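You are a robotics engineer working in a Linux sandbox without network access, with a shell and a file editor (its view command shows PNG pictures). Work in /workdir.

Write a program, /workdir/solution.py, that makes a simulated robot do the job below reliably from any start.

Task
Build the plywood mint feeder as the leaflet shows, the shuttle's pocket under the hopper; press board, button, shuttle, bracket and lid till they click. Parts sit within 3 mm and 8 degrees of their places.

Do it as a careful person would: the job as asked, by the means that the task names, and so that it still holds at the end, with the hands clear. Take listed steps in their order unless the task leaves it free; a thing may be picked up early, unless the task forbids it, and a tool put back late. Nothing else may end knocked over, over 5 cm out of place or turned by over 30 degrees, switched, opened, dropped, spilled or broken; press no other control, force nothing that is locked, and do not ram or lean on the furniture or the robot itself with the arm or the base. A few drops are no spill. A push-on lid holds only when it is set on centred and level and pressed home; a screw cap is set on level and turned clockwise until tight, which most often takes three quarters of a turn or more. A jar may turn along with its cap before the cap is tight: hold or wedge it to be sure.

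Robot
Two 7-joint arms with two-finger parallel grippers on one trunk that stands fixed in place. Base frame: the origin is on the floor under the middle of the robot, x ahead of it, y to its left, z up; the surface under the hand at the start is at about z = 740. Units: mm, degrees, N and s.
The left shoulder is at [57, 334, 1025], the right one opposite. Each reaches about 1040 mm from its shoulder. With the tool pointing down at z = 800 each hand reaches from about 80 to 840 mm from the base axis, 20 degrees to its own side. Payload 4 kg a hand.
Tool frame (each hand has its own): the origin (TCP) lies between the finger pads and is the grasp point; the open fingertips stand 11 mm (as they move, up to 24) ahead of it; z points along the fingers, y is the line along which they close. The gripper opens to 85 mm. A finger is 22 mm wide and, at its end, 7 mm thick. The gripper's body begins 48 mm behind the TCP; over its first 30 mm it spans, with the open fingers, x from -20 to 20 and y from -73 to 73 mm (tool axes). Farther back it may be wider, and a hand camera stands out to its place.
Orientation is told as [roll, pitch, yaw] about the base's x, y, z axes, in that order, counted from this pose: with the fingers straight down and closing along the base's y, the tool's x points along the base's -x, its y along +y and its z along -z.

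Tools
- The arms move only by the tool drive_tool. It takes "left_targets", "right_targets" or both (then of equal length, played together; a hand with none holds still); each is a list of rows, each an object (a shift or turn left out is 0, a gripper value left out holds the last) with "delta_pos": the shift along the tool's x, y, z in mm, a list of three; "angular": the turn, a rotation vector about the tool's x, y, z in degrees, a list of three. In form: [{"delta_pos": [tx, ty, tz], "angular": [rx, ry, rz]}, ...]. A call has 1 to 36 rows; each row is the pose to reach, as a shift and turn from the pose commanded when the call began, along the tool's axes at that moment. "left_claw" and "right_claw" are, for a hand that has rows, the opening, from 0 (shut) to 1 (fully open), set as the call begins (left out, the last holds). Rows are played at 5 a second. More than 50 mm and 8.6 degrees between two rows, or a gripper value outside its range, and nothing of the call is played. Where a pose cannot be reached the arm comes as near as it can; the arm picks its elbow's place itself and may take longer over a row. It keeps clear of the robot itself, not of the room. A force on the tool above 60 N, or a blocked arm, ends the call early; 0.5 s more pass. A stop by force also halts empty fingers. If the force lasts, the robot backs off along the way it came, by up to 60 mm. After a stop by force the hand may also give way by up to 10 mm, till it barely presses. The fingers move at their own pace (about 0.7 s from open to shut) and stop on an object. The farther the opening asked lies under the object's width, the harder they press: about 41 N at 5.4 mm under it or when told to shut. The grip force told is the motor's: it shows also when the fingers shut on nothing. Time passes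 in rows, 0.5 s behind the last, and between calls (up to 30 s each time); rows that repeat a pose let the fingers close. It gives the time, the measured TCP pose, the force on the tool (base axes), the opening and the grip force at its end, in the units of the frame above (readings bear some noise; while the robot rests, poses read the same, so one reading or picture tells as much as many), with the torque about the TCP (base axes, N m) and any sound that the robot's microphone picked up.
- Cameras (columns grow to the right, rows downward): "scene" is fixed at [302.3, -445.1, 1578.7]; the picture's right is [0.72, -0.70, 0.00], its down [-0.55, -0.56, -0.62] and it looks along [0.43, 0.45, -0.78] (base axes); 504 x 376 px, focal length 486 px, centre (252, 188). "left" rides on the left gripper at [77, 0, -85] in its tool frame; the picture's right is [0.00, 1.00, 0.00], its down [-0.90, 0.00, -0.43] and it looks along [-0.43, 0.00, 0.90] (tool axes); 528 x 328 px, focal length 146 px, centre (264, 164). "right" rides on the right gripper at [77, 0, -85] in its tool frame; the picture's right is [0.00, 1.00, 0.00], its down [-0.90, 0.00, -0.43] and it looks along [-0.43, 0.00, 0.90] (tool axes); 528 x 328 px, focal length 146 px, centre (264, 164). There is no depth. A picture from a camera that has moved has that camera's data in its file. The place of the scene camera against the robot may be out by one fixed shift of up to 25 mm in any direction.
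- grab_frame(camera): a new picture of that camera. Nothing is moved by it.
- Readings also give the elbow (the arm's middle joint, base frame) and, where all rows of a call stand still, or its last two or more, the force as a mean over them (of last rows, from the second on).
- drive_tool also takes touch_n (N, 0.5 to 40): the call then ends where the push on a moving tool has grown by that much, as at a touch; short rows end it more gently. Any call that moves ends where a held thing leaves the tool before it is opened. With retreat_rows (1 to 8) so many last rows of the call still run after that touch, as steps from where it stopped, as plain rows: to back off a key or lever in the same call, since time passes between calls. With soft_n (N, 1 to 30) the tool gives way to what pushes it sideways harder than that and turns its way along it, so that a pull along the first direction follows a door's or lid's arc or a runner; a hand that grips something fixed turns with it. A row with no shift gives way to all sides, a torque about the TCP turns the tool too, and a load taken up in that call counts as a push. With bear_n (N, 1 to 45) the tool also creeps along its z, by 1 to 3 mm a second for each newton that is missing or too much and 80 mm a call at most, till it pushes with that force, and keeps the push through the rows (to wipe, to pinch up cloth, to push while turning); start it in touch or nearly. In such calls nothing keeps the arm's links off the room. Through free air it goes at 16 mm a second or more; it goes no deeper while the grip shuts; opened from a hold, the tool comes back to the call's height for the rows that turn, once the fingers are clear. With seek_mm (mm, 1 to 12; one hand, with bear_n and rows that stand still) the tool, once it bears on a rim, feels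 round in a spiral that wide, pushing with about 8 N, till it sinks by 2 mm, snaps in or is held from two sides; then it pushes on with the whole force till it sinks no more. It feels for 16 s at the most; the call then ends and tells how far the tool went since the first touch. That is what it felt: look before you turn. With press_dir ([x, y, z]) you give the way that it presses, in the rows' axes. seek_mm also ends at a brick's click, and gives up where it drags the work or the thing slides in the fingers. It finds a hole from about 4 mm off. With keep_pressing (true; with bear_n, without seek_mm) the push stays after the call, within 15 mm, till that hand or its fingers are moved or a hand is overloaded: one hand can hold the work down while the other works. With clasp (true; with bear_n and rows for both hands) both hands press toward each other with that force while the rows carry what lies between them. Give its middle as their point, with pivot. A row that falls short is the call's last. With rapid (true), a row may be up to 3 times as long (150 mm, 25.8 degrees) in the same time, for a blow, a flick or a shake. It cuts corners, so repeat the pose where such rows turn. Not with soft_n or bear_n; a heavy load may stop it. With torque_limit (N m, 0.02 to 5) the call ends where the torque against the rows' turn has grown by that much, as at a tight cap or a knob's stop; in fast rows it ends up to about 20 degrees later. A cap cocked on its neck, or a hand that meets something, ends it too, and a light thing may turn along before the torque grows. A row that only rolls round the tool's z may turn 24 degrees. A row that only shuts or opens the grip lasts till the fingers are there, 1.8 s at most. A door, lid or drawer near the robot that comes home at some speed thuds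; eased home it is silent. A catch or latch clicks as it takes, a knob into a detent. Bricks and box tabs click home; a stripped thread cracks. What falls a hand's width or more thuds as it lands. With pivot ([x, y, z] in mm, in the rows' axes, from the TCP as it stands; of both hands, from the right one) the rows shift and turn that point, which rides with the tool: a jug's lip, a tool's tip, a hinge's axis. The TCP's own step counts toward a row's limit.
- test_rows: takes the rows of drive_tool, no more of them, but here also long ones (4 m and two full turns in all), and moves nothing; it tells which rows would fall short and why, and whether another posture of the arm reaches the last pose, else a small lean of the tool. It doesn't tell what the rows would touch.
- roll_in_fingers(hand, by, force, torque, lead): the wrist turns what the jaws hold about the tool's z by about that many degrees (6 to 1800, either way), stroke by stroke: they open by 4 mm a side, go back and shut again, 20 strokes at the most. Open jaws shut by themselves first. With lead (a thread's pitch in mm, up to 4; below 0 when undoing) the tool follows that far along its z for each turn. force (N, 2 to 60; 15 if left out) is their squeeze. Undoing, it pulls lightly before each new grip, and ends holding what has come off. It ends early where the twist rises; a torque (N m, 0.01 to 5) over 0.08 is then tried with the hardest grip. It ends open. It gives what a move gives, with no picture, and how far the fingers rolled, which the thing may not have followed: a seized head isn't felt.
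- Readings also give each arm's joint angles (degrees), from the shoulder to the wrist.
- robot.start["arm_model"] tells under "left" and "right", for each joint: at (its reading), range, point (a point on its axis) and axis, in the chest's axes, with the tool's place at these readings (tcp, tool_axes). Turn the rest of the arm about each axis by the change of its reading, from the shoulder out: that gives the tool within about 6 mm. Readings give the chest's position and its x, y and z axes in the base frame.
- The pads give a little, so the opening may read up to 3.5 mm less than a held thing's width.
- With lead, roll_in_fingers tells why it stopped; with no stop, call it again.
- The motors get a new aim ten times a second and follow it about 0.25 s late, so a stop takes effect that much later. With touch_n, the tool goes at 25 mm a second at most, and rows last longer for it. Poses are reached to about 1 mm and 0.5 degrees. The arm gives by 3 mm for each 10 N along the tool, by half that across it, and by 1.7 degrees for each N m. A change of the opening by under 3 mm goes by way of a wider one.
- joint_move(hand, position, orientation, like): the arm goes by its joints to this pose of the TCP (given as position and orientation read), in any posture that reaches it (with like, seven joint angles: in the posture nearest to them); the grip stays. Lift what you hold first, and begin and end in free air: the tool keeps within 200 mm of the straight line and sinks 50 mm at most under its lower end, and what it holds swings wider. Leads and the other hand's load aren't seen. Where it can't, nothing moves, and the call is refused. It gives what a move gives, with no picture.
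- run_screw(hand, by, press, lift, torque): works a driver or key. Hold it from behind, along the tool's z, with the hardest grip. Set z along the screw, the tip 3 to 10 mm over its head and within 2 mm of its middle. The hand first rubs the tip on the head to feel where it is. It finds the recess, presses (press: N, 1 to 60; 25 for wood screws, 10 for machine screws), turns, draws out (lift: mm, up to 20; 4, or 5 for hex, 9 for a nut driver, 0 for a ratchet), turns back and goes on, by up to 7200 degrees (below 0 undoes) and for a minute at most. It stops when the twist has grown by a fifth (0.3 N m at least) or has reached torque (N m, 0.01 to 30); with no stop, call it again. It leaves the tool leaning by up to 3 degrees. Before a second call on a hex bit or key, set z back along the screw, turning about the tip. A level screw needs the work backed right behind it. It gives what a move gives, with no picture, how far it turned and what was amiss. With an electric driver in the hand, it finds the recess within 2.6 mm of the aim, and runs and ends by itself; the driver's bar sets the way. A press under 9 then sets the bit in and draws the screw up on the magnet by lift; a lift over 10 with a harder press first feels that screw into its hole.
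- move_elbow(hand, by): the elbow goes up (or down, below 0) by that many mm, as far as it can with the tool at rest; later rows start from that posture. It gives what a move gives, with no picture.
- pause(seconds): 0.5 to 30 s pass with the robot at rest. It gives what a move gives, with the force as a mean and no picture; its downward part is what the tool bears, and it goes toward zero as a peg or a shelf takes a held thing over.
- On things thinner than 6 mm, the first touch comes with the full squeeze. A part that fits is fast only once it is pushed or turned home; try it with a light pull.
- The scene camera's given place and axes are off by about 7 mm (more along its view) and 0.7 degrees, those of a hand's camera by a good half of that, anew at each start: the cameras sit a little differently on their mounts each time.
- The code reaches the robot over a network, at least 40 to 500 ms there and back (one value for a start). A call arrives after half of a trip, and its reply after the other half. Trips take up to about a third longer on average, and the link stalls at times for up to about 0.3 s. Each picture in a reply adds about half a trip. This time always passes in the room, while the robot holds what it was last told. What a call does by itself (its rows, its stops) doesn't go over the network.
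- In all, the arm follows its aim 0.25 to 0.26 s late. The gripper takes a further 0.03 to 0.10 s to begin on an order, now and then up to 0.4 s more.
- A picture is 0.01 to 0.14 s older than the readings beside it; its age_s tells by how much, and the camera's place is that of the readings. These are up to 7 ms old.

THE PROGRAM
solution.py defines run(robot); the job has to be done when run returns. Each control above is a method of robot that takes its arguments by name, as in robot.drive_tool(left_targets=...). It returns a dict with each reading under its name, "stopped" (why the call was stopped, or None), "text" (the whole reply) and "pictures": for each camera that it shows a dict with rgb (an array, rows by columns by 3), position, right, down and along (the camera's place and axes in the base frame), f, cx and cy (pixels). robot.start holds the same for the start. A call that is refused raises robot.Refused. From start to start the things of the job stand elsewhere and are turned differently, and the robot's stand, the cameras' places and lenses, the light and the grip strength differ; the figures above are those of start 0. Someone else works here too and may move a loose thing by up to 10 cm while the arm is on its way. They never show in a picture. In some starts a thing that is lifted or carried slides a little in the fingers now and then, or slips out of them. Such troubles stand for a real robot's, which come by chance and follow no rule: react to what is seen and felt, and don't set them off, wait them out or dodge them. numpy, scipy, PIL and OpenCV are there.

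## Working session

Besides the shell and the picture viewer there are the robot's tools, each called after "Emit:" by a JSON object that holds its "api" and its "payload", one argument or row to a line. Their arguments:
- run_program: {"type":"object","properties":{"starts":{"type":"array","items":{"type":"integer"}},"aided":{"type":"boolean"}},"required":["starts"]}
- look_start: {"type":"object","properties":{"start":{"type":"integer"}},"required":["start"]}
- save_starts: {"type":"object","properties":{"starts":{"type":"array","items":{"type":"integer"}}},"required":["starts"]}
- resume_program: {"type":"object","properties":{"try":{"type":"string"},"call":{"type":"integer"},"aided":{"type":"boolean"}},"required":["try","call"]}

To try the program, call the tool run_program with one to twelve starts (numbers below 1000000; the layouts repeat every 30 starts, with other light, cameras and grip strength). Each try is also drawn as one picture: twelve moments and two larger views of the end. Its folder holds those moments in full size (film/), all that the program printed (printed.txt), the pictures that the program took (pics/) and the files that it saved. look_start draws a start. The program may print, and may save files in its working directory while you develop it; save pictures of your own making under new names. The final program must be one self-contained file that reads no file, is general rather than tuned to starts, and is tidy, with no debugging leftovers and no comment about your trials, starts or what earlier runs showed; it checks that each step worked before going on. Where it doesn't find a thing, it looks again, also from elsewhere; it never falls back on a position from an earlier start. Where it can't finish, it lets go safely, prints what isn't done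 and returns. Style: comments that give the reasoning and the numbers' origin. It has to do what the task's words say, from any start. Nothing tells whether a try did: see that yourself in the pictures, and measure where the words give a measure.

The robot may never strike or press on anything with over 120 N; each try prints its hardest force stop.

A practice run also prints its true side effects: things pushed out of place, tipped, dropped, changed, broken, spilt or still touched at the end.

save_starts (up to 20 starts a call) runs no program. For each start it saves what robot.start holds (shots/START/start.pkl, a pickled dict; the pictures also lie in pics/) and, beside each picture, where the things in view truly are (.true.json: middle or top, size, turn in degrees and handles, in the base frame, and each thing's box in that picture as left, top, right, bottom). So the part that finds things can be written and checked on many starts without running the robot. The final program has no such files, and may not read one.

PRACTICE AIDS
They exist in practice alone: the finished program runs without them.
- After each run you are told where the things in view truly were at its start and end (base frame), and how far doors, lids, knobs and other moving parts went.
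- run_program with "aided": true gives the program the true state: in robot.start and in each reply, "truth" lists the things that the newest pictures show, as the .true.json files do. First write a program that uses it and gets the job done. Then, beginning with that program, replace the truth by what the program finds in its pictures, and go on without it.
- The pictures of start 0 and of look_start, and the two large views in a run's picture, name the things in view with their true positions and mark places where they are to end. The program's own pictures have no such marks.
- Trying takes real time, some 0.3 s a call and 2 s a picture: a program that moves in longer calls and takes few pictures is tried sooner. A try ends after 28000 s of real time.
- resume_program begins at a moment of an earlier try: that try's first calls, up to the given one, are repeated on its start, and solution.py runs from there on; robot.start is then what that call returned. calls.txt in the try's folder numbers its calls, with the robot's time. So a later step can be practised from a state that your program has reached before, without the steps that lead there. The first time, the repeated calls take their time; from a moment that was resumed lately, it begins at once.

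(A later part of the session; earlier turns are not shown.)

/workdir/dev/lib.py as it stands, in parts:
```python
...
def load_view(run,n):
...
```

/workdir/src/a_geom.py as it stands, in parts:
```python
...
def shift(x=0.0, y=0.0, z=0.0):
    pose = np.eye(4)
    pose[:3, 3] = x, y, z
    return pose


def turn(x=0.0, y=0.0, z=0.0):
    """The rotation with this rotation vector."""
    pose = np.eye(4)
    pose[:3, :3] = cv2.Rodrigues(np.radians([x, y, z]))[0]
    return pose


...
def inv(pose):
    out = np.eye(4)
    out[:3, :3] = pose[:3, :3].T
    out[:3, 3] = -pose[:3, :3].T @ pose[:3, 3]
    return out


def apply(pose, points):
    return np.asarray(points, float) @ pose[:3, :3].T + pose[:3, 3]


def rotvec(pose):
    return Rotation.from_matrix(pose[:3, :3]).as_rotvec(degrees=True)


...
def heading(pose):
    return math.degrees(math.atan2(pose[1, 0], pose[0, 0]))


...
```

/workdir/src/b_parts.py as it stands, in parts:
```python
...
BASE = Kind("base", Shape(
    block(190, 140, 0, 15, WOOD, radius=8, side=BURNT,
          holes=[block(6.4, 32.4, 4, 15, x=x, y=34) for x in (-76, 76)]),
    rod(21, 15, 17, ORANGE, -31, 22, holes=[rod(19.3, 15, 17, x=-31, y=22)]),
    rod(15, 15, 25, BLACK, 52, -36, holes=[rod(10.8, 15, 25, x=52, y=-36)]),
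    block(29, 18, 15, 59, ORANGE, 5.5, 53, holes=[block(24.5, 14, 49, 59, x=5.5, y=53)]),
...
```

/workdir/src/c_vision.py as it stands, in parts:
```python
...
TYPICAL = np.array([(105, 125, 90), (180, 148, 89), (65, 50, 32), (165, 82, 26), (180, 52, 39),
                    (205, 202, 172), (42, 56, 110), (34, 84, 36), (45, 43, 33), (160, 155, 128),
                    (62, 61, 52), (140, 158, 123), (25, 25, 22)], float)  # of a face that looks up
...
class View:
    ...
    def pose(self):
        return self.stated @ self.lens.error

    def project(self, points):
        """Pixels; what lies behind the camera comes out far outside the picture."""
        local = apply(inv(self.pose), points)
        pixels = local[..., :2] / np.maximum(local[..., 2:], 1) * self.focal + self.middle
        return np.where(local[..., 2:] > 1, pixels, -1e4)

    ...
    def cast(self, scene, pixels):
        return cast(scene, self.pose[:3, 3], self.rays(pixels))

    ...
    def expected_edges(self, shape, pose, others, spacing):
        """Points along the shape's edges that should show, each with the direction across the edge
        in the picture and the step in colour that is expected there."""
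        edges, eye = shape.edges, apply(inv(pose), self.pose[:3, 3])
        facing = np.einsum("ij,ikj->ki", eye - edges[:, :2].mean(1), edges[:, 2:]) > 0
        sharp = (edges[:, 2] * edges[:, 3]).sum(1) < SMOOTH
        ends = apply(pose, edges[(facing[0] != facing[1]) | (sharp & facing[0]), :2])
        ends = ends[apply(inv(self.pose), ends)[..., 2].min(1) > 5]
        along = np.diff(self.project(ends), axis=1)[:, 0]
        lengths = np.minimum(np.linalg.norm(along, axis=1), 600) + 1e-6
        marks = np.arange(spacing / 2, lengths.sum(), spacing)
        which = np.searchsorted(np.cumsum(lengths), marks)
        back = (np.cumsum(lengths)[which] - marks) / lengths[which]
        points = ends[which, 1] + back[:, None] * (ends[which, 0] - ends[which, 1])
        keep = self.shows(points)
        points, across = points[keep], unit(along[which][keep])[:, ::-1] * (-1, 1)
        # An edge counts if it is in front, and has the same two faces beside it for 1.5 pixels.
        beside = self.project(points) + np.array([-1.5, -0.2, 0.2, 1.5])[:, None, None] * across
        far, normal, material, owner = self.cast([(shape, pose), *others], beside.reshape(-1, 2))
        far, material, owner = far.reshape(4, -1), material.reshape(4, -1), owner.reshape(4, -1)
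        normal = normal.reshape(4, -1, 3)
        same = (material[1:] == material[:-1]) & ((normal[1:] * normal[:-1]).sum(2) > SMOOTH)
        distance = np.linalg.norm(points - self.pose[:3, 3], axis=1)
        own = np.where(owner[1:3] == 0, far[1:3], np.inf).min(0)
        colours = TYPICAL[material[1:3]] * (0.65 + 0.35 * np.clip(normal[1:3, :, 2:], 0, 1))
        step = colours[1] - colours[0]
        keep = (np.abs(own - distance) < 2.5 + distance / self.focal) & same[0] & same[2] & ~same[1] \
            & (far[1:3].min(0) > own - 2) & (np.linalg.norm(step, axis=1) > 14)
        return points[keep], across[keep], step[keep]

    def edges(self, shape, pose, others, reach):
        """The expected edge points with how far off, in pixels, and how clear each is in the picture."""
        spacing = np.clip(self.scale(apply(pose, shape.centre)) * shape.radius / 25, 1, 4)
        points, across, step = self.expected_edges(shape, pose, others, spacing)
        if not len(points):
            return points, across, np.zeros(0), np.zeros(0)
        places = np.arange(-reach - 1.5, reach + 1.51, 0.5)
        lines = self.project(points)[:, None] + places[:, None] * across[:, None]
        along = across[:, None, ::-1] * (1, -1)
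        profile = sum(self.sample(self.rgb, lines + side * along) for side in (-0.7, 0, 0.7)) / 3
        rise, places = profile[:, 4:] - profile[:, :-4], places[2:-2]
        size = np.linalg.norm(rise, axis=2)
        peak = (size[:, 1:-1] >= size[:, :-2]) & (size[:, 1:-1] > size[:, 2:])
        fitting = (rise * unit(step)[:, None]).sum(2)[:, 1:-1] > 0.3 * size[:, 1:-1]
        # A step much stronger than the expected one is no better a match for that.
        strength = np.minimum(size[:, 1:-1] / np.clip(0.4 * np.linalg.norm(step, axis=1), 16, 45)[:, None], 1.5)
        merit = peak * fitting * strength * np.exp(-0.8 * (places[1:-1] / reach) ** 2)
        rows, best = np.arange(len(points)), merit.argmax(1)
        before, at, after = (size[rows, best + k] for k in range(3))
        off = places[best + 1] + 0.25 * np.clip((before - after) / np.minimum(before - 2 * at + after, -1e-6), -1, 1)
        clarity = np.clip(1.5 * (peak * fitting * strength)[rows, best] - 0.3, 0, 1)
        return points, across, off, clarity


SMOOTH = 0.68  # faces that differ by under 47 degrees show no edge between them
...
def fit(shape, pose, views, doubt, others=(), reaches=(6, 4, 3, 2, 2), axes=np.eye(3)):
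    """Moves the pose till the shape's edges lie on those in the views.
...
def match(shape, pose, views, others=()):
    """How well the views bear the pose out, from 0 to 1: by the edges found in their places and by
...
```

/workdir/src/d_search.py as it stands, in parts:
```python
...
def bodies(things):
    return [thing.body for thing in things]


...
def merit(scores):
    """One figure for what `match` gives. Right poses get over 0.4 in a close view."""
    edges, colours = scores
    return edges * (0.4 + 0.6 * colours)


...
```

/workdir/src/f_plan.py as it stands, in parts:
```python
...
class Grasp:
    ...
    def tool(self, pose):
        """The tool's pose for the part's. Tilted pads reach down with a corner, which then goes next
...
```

View /tmp/a.png

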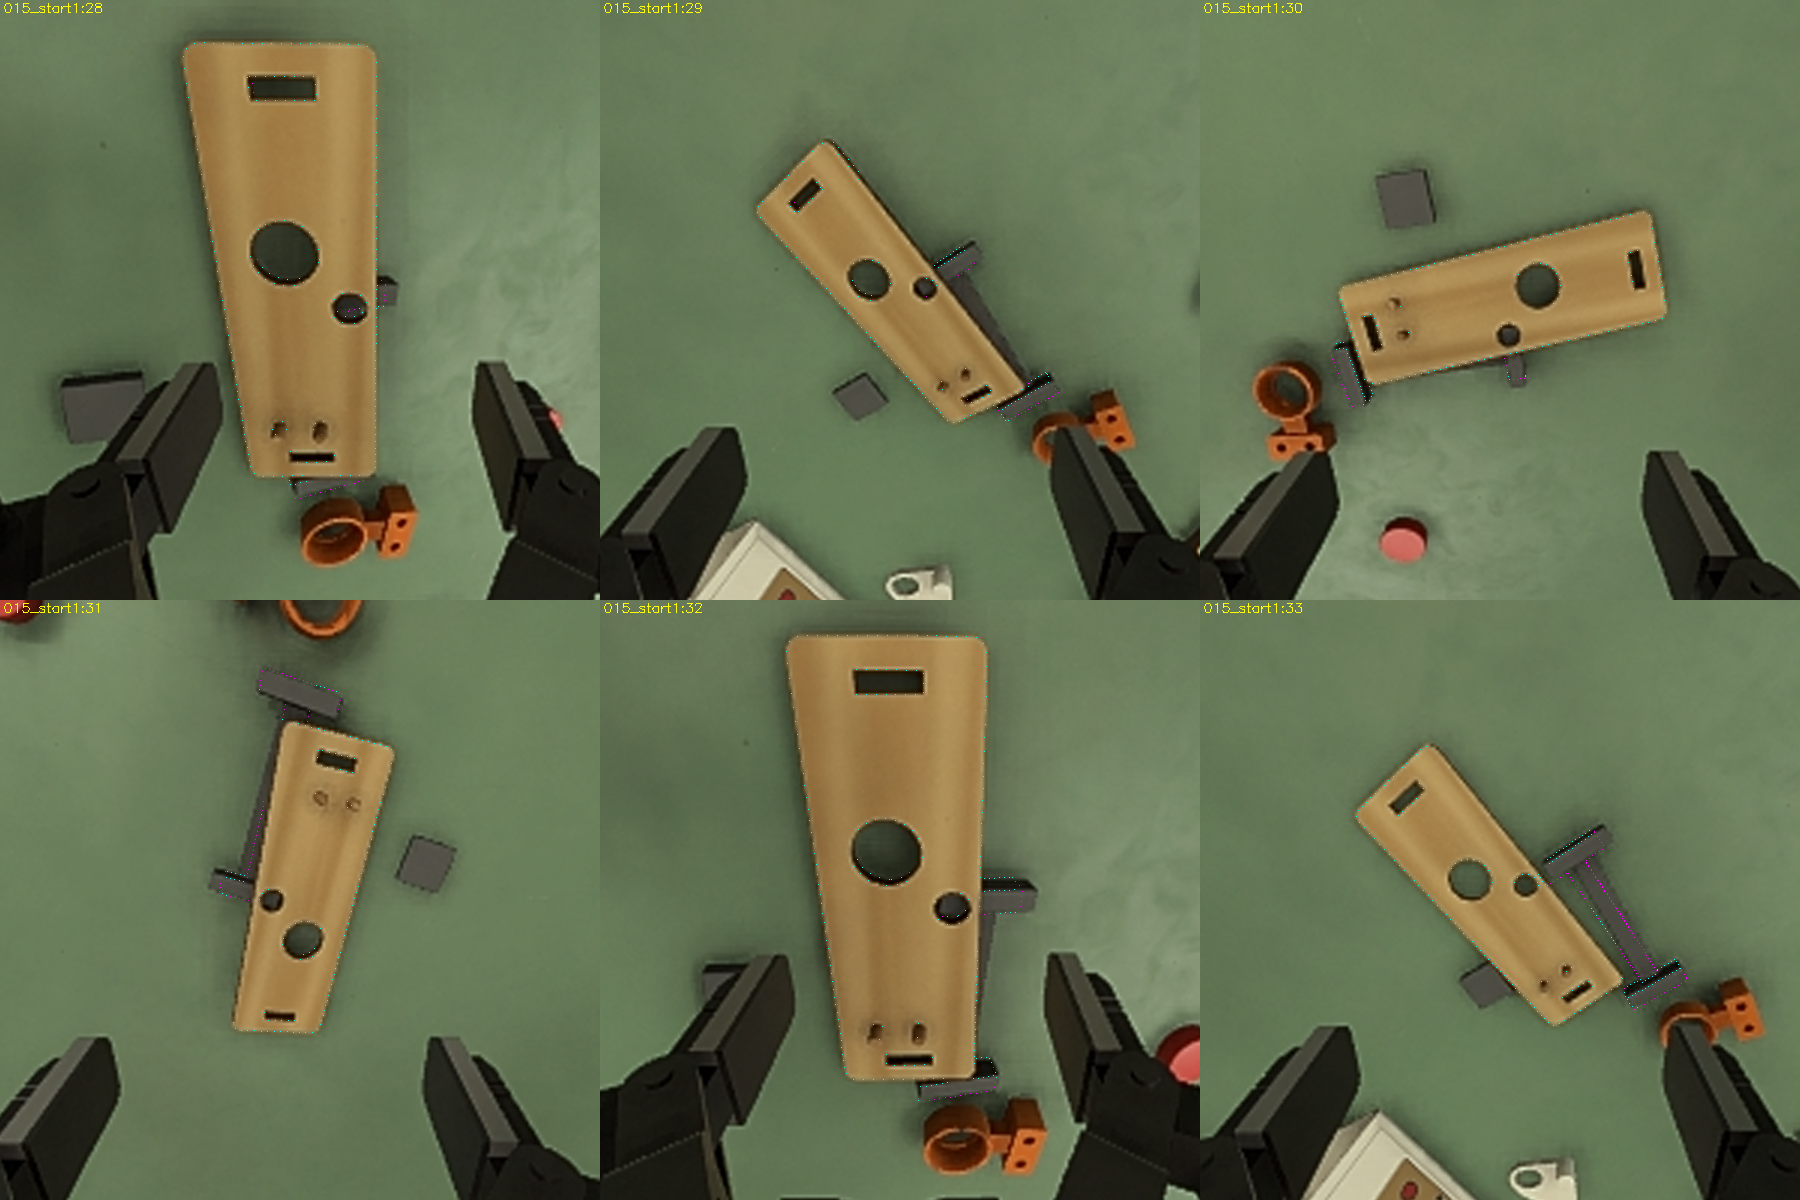

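```bash
cd /workdir && cat > dev/b1.py <<'EOF'
exec(open('/workdir/dev/lib.py').read())
# base fits of all hover/seated views, from a common start (the run's median), against that median
out=[]
for run in sys.argv[1:]:
    vs=[load_view(run,int(f.split('/v')[-1][:3])) for f in sorted(glob.glob(f'/workdir/runs/{run}/v*.pkl')) if 'hover' in f or 'seated' in f]
    if run=='015_start4': vs=vs[:13]
    B=[[t for t in v.things if t.kind is BASE][0] for v in vs]
    med=shift(*np.median([b.pose[:3,3] for b in B],0))@turn(z=np.median([heading(b.pose) for b in B]))
    R=[]
    for v,b in zip(vs,B):
        oth=[(t.kind.shape,(med@t.seat if t.seat is not None else t.pose)) for t in v.things if t is not b]
        p=fit(BASE.shape,med@shift(.7,-.7),[v],(3,3,0,0,0,2),oth)
        R.append([*(inv(med)@p)[:2,3],heading(inv(med)@p),merit(match(BASE.shape,p,[v],oth)),*((inv(med)@p@shift(0,34))[:2,3]-(0,34))])
    R=np.array(R); print(run,'sd',R[:,[4,5,2]].std(0),'max',np.abs(R[:,[4,5,2]]).max(0),'merit',R[:,3].min().round(2),R[:,3].mean().round(2))
EOF
export OMP_NUM_THREADS=1; python3 dev/b1.py 015_start{0,1,2,3,4,5}
python3 - <<'EOF'
import re
p='/workdir/src/c_vision.py'; s=open(p).read()
old=s[s.index("        # An edge counts if it is in front"):s.index("    def edges(self, shape")]
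new='''        # An edge counts if it is in front, and is the strongest within 1.5 pixels.
        beside = self.project(points) + np.array([-1.5, -0.2, 0.2, 1.5])[:, None, None] * across
        far, normal, material, owner = self.cast([(shape, pose), *others], beside.reshape(-1, 2))
        far, material, owner = far.reshape(4, -1), material.reshape(4, -1), owner.reshape(4, -1)
        normal = normal.reshape(4, -1, 3)
        same = (material[1:] == material[:-1]) & ((normal[1:] * normal[:-1]).sum(2) > SMOOTH)
        steps = np.diff(TYPICAL[material] * (0.65 + 0.35 * np.clip(normal[..., 2:], 0, 1)), axis=0)
        size = np.linalg.norm(steps, axis=2) * ~same
        distance = np.linalg.norm(points - self.pose[:3, 3], axis=1)
        own = np.where(owner[1:3] == 0, far[1:3], np.inf).min(0)
        keep = (np.abs(own - distance) < 2.5 + distance / self.focal) & (far[1:3].min(0) > own - 2) \\
            & (size[1] > 14) & (same[::2] | (size[::2] + 14 < 0.75 * size[1])).all(0)
        return points[keep], across[keep], steps[1, keep]

'''
open(p,'w').write(s.replace(old,new))
EOF
python3 dev/b1.py 015_start{0,1,2,3,4,5}
```

```text
015_start0 sd [0.32 0.53 0.27] max [0.66 1.   0.45] merit 0.58 0.78
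015_start1 sd [0.34 0.27 0.17] max [0.82 0.81 0.66] merit 0.68 0.8
015_start2 sd [0.26 0.22 0.09] max [0.78 0.45 0.2 ] merit 0.68 0.79
015_start3 sd [0.39 0.4  0.14] max [0.84 0.87 0.32] merit 0.74 0.83
015_start4 sd [0.62 1.78 0.57] max [1.56 6.38 2.06] merit 0.47 0.68
015_start5 sd [0.37 0.19 0.09] max [0.9  0.42 0.18] merit 0.7 0.81
015_start0 sd [0.32 0.53 0.27] max [0.66 0.95 0.43] merit 0.61 0.78
015_start1 sd [0.34 0.26 0.17] max [0.83 0.8  0.65] merit 0.67 0.79
015_start2 sd [0.26 0.23 0.08] max [0.77 0.47 0.2 ] merit 0.67 0.79
015_start3 sd [0.39 0.42 0.14] max [0.81 0.87 0.32] merit 0.74 0.82
015_start4 sd [0.57 1.83 0.52] max [1.39 6.6  1.84] merit 0.49 0.68
015_start5 sd [0.36 0.18 0.08] max [0.87 0.41 0.16] merit 0.7 0.81
```

```bash
cd /workdir && cat > /tmp/t1.py <<'EOF'
exec(open('/workdir/dev/lib.py').read())
v0=load_view('015_start4',23)
b0=[t for t in v0.things if t.kind is BASE][0]
for n in (22,23,26,27,28,29):
    v=load_view('015_start4',n); b=[t for t in v.things if t.kind is BASE][0]
    oth=[(t.kind.shape,(b0.pose@t.seat if t.seat is not None else t.pose)) for t in v.things if t is not b]
    P,a,off,cl=v.edges(BASE.shape,b0.pose,oth,3); L=apply(inv(b0.pose),P)
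    p=fit(BASE.shape,b0.pose,[v],(3,3,0,0,0,2),oth)
    far=L[:,1]>69.5
    print(n,'cam',apply(inv(b0.pose),v.pose[:3,3]),'far pts',far.sum(),off[far].round(1)[::3],(inv(b0.pose)@p)[:2,3],heading(inv(b0.pose)@p),merit(match(BASE.shape,p,[v],oth)),[ (t['centre'],t['yaw']) for t in v.truth if 'base' in t['name']])
EOF
python3 /tmp/t1.py
```

```text
22 cam [-75.44 112.7  198.  ] far pts 77 [ 0.2 -0.   0.1  0.1  0.1  0.1  0.   0.3  0.4  0.4  0.3  0.4 -0.5  0.5  0.5  0.5  0.5  0.5  0.3  0.5  0.8  0.8  0.8  0.1  0.2  0.1] [-0.6  0.4] 0.06839414781884723 0.7734295518272164 [([580.0, 1.0, 769.0], -90.0)]
23 cam [-74.42 113.71 215.98] far pts 78 [ 0.8  3.2  3.2 -2.8  0.  -0.1 -0.1  0.   0.   0.   0.1  0.1  0.1  0.1  0.2  0.1  0.1 -0.  -0.1 -0.1  0.   0.1  0.1  0.2  0.3  0.3] [-0.09  0.02] -0.001499810727698355 0.7483415265450888 [([580.0, 1.0, 769.0], -90.0)]
26 cam [ 76.72  85.02 218.51] far pts 1 [-0.] [-1.33 -1.48] -0.6117376267174023 0.5421576292843824 [([580.0, 1.0, 769.0], -90.0)]
27 cam [ 76.65  82.89 217.32] far pts 2 [-0.1] [-2.56 -1.31] -0.5535282048486094 0.518982887228558 [([580.0, 2.0, 769.0], -90.0)]
28 cam [ 75.98  83.08 217.6 ] far pts 2 [-3.1] [-3.15 -6.24] -1.9533908877654316 0.4905147112946037 [([573.0, 2.0, 769.0], -92.0)]
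29 cam [ 72.79  81.17 231.55] far pts 2 [-2.8] [-3.64 -3.29] 0.2847253038588726 0.21626710883179218 [([564.0, 5.0, 769.0], -92.0)]
```

```bash
cd /workdir && sed -i 's/(size\[::2\] + 14 < 0.75 \* size\[1\])/(size[::2] + 20 < 0.9 * size[1])/' src/c_vision.py && python3 /tmp/t1.py | cut -c1-60,100-400 && sed -i "s/vs=vs\[:13\]/vs=vs[:11]/" dev/b1.py && OMP_NUM_THREADS=1 python3 dev/b1.py 015_start{0,1,2,3,4,5}
```

```text
22 cam [-75.44 112.7  198.  ] far pts 79 [ 0.2 -0.   0.1  0..4 -0.5  0.4  0.5  0.5  0.5  0.5  0.5  0.4  0.6  0.8  0.4  0.8  0.1  0.1  0.1] [-0.61  0.4 ] 0.06542599207964012 0.7759768341148876 [([580.0, 1.0, 769.0], -90.0)]
23 cam [-74.42 113.71 215.98] far pts 79 [ 0.8  3.2  3.2 -2..1  0.1  0.1  0.2  0.1  0.1  0.1 -0.  -0.1  0.   0.1  0.1  0.2  0.2  0.3  0.1] [-0.1   0.02] 0.0027107165319884483 0.7513302114304582 [([580.0, 1.0, 769.0], -90.0)]
26 cam [ 76.72  85.02 218.51] far pts 38 [ 0.1  0.7  0.8  0..   0. ] [-0.96  0.43] 0.06051689312636418 0.644800741204879 [([580.0, 1.0, 769.0], -90.0)]
27 cam [ 76.65  82.89 217.32] far pts 39 [-0.5  0.3  0.3 -0..2 -0.2] [-2.29 -0.06] -0.010601610439598891 0.640547413057885 [([580.0, 2.0, 769.0], -90.0)]
28 cam [ 75.98  83.08 217.6 ] far pts 39 [-3.2 -3.2 -3.2 -3..2 -3.2] [-3.01 -6.7 ] -1.5566047598869424 0.6359267370816416 [([573.0, 2.0, 769.0], -92.0)]
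29 cam [ 72.79  81.17 231.55] far pts 39 [-3.2 -3.2 -3.2 -2..8 -3.2] [-3.48 -3.41] 0.5006228469828676 0.13917836692026614 [([564.0, 5.0, 769.0], -92.0)]
015_start0 sd [0.31 0.53 0.28] max [0.66 0.95 0.41] merit 0.66 0.8
015_start1 sd [0.34 0.26 0.17] max [0.83 0.8  0.65] merit 0.68 0.8
015_start2 sd [0.27 0.23 0.09] max [0.77 0.46 0.27] merit 0.67 0.79
015_start3 sd [0.39 0.42 0.13] max [0.81 0.87 0.32] merit 0.77 0.83
015_start4 sd [0.28 0.25 0.07] max [0.61 0.51 0.14] merit 0.63 0.73
015_start5 sd [0.37 0.18 0.08] max [0.87 0.41 0.16] merit 0.72 0.82
```

```bash
cd /workdir && cat > dev/g1.py <<'EOF'
exec(open('/workdir/dev/lib.py').read())
from collections import defaultdict
def held(v): return min(v.things,key=lambda t:np.abs(t.pose-v.poses[0]).sum())
def see(v,grip,doubt,reaches=(8,6,4,3,2,2)):
    t=held(v); oth=bodies([x for x in v.things if x is not t]); sh=t.kind.shape
    p=fit(sh,v.tool@grip,[v],doubt,oth,reaches,v.tool[:3,:3])
    return inv(v.tool)@p,merit(match(sh,v.tool@grip,[v],oth)),merit(match(sh,p,[v],oth))
D=defaultdict(list)
for run in sys.argv[1:]:
    for f in sorted(glob.glob(f'/workdir/runs/{run}/v*.pkl')):
        if 'taken' not in f and 'hover' not in f: continue
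        v=load_view(run,int(f.split('/v')[-1][:3])); k=held(v).kind
        if 'taken' in f: ref,m0,m1=see(v,inv(v.tool)@v.poses[0],(2,1,0,1,2,2),(4,3,2,2,2)); continue
        g,a,b=see(v,ref,(1,0,0.3,0,2,0))
        d=apply(g,k.shape.centre)-apply(ref,k.shape.centre); r=rotvec(g@inv(ref))
        D[k.name].append((m1,a,b,b-a,d[0],d[2],r[1]))
        if b-a>0.08: print(v.tag,k.name,np.array(D[k.name][-1]))
for k,x in D.items():
    x=np.array(x); print(k,len(x),'min merits',x[:,:3].min(0),'gain max',x[:,3].max().round(2),'abs max',np.abs(x[:,4:]).max(0),'median',np.median(np.abs(x[:,4:]),0))
EOF
OMP_NUM_THREADS=1 python3 dev/g1.py 015_start{0,1,2,3,4,5}
```

```text
015_start0:14 cup [ 0.53  0.45  0.54  0.09 -1.14  0.6  -1.75]
015_start1:14 cup [ 0.49  0.45  0.53  0.09 -0.82  0.29 -1.34]
015_start2:39 shuttle [ 0.56  0.14  0.25  0.11 -1.56  0.08  2.33]
015_start3:37 shuttle [ 0.48  0.31  0.42  0.11 -1.23  0.19  2.67]
015_start4:27 wall [ 0.61  0.35  0.62  0.27 -2.61  0.05 -5.79]
015_start4:33 deck [ 0.77  0.32  0.89  0.56  0.37 -0.87 -5.36]
015_start4:59 lid [ 0.69  0.61  0.73  0.12 -0.5   0.48  2.6 ]
015_start5:27 deck [ 0.78  0.76  0.84  0.08 -0.12 -0.86 -0.35]
015_start5:43 lid [ 0.73  0.63  0.72  0.09 -0.27 -0.26  0.1 ]
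board 6 min merits [0.47 0.49 0.54] gain max 0.05 abs max [0.88 0.61 0.9 ] median [0.32 0.21 0.23]
button 6 min merits [0.41 0.29 0.3 ] gain max 0.03 abs max [0.16 0.35 3.98] median [0.1  0.1  0.34]
cup 6 min merits [0.48 0.25 0.32] gain max 0.09 abs max [1.14 0.6  1.75] median [0.93 0.42 1.35]
servo 6 min merits [0.36 0.28 0.27] gain max 0.03 abs max [0.54 0.26 2.03] median [0.34 0.09 1.07]
wall 14 min merits [0.61 0.29 0.34] gain max 0.27 abs max [2.61 0.15 5.79] median [0.29 0.09 0.35]
deck 7 min merits [0.77 0.32 0.84] gain max 0.56 abs max [0.37 0.87 5.36] median [0.07 0.52 0.38]
shuttle 6 min merits [0.48 0.14 0.25] gain max 0.11 abs max [1.56 0.57 2.67] median [0.19 0.24 0.72]
bracket 10 min merits [0.51 0.54 0.55] gain max 0.02 abs max [0.58 0.46 2.14] median [0.13 0.17 0.39]
tube 6 min merits [0.57 0.28 0.31] gain max 0.05 abs max [1.06 0.74 2.04] median [0.67 0.18 1.15]
lid 6 min merits [0.62 0.52 0.59] gain max 0.12 abs max [0.59 0.68 2.6 ] median [0.4  0.37 0.56]
```

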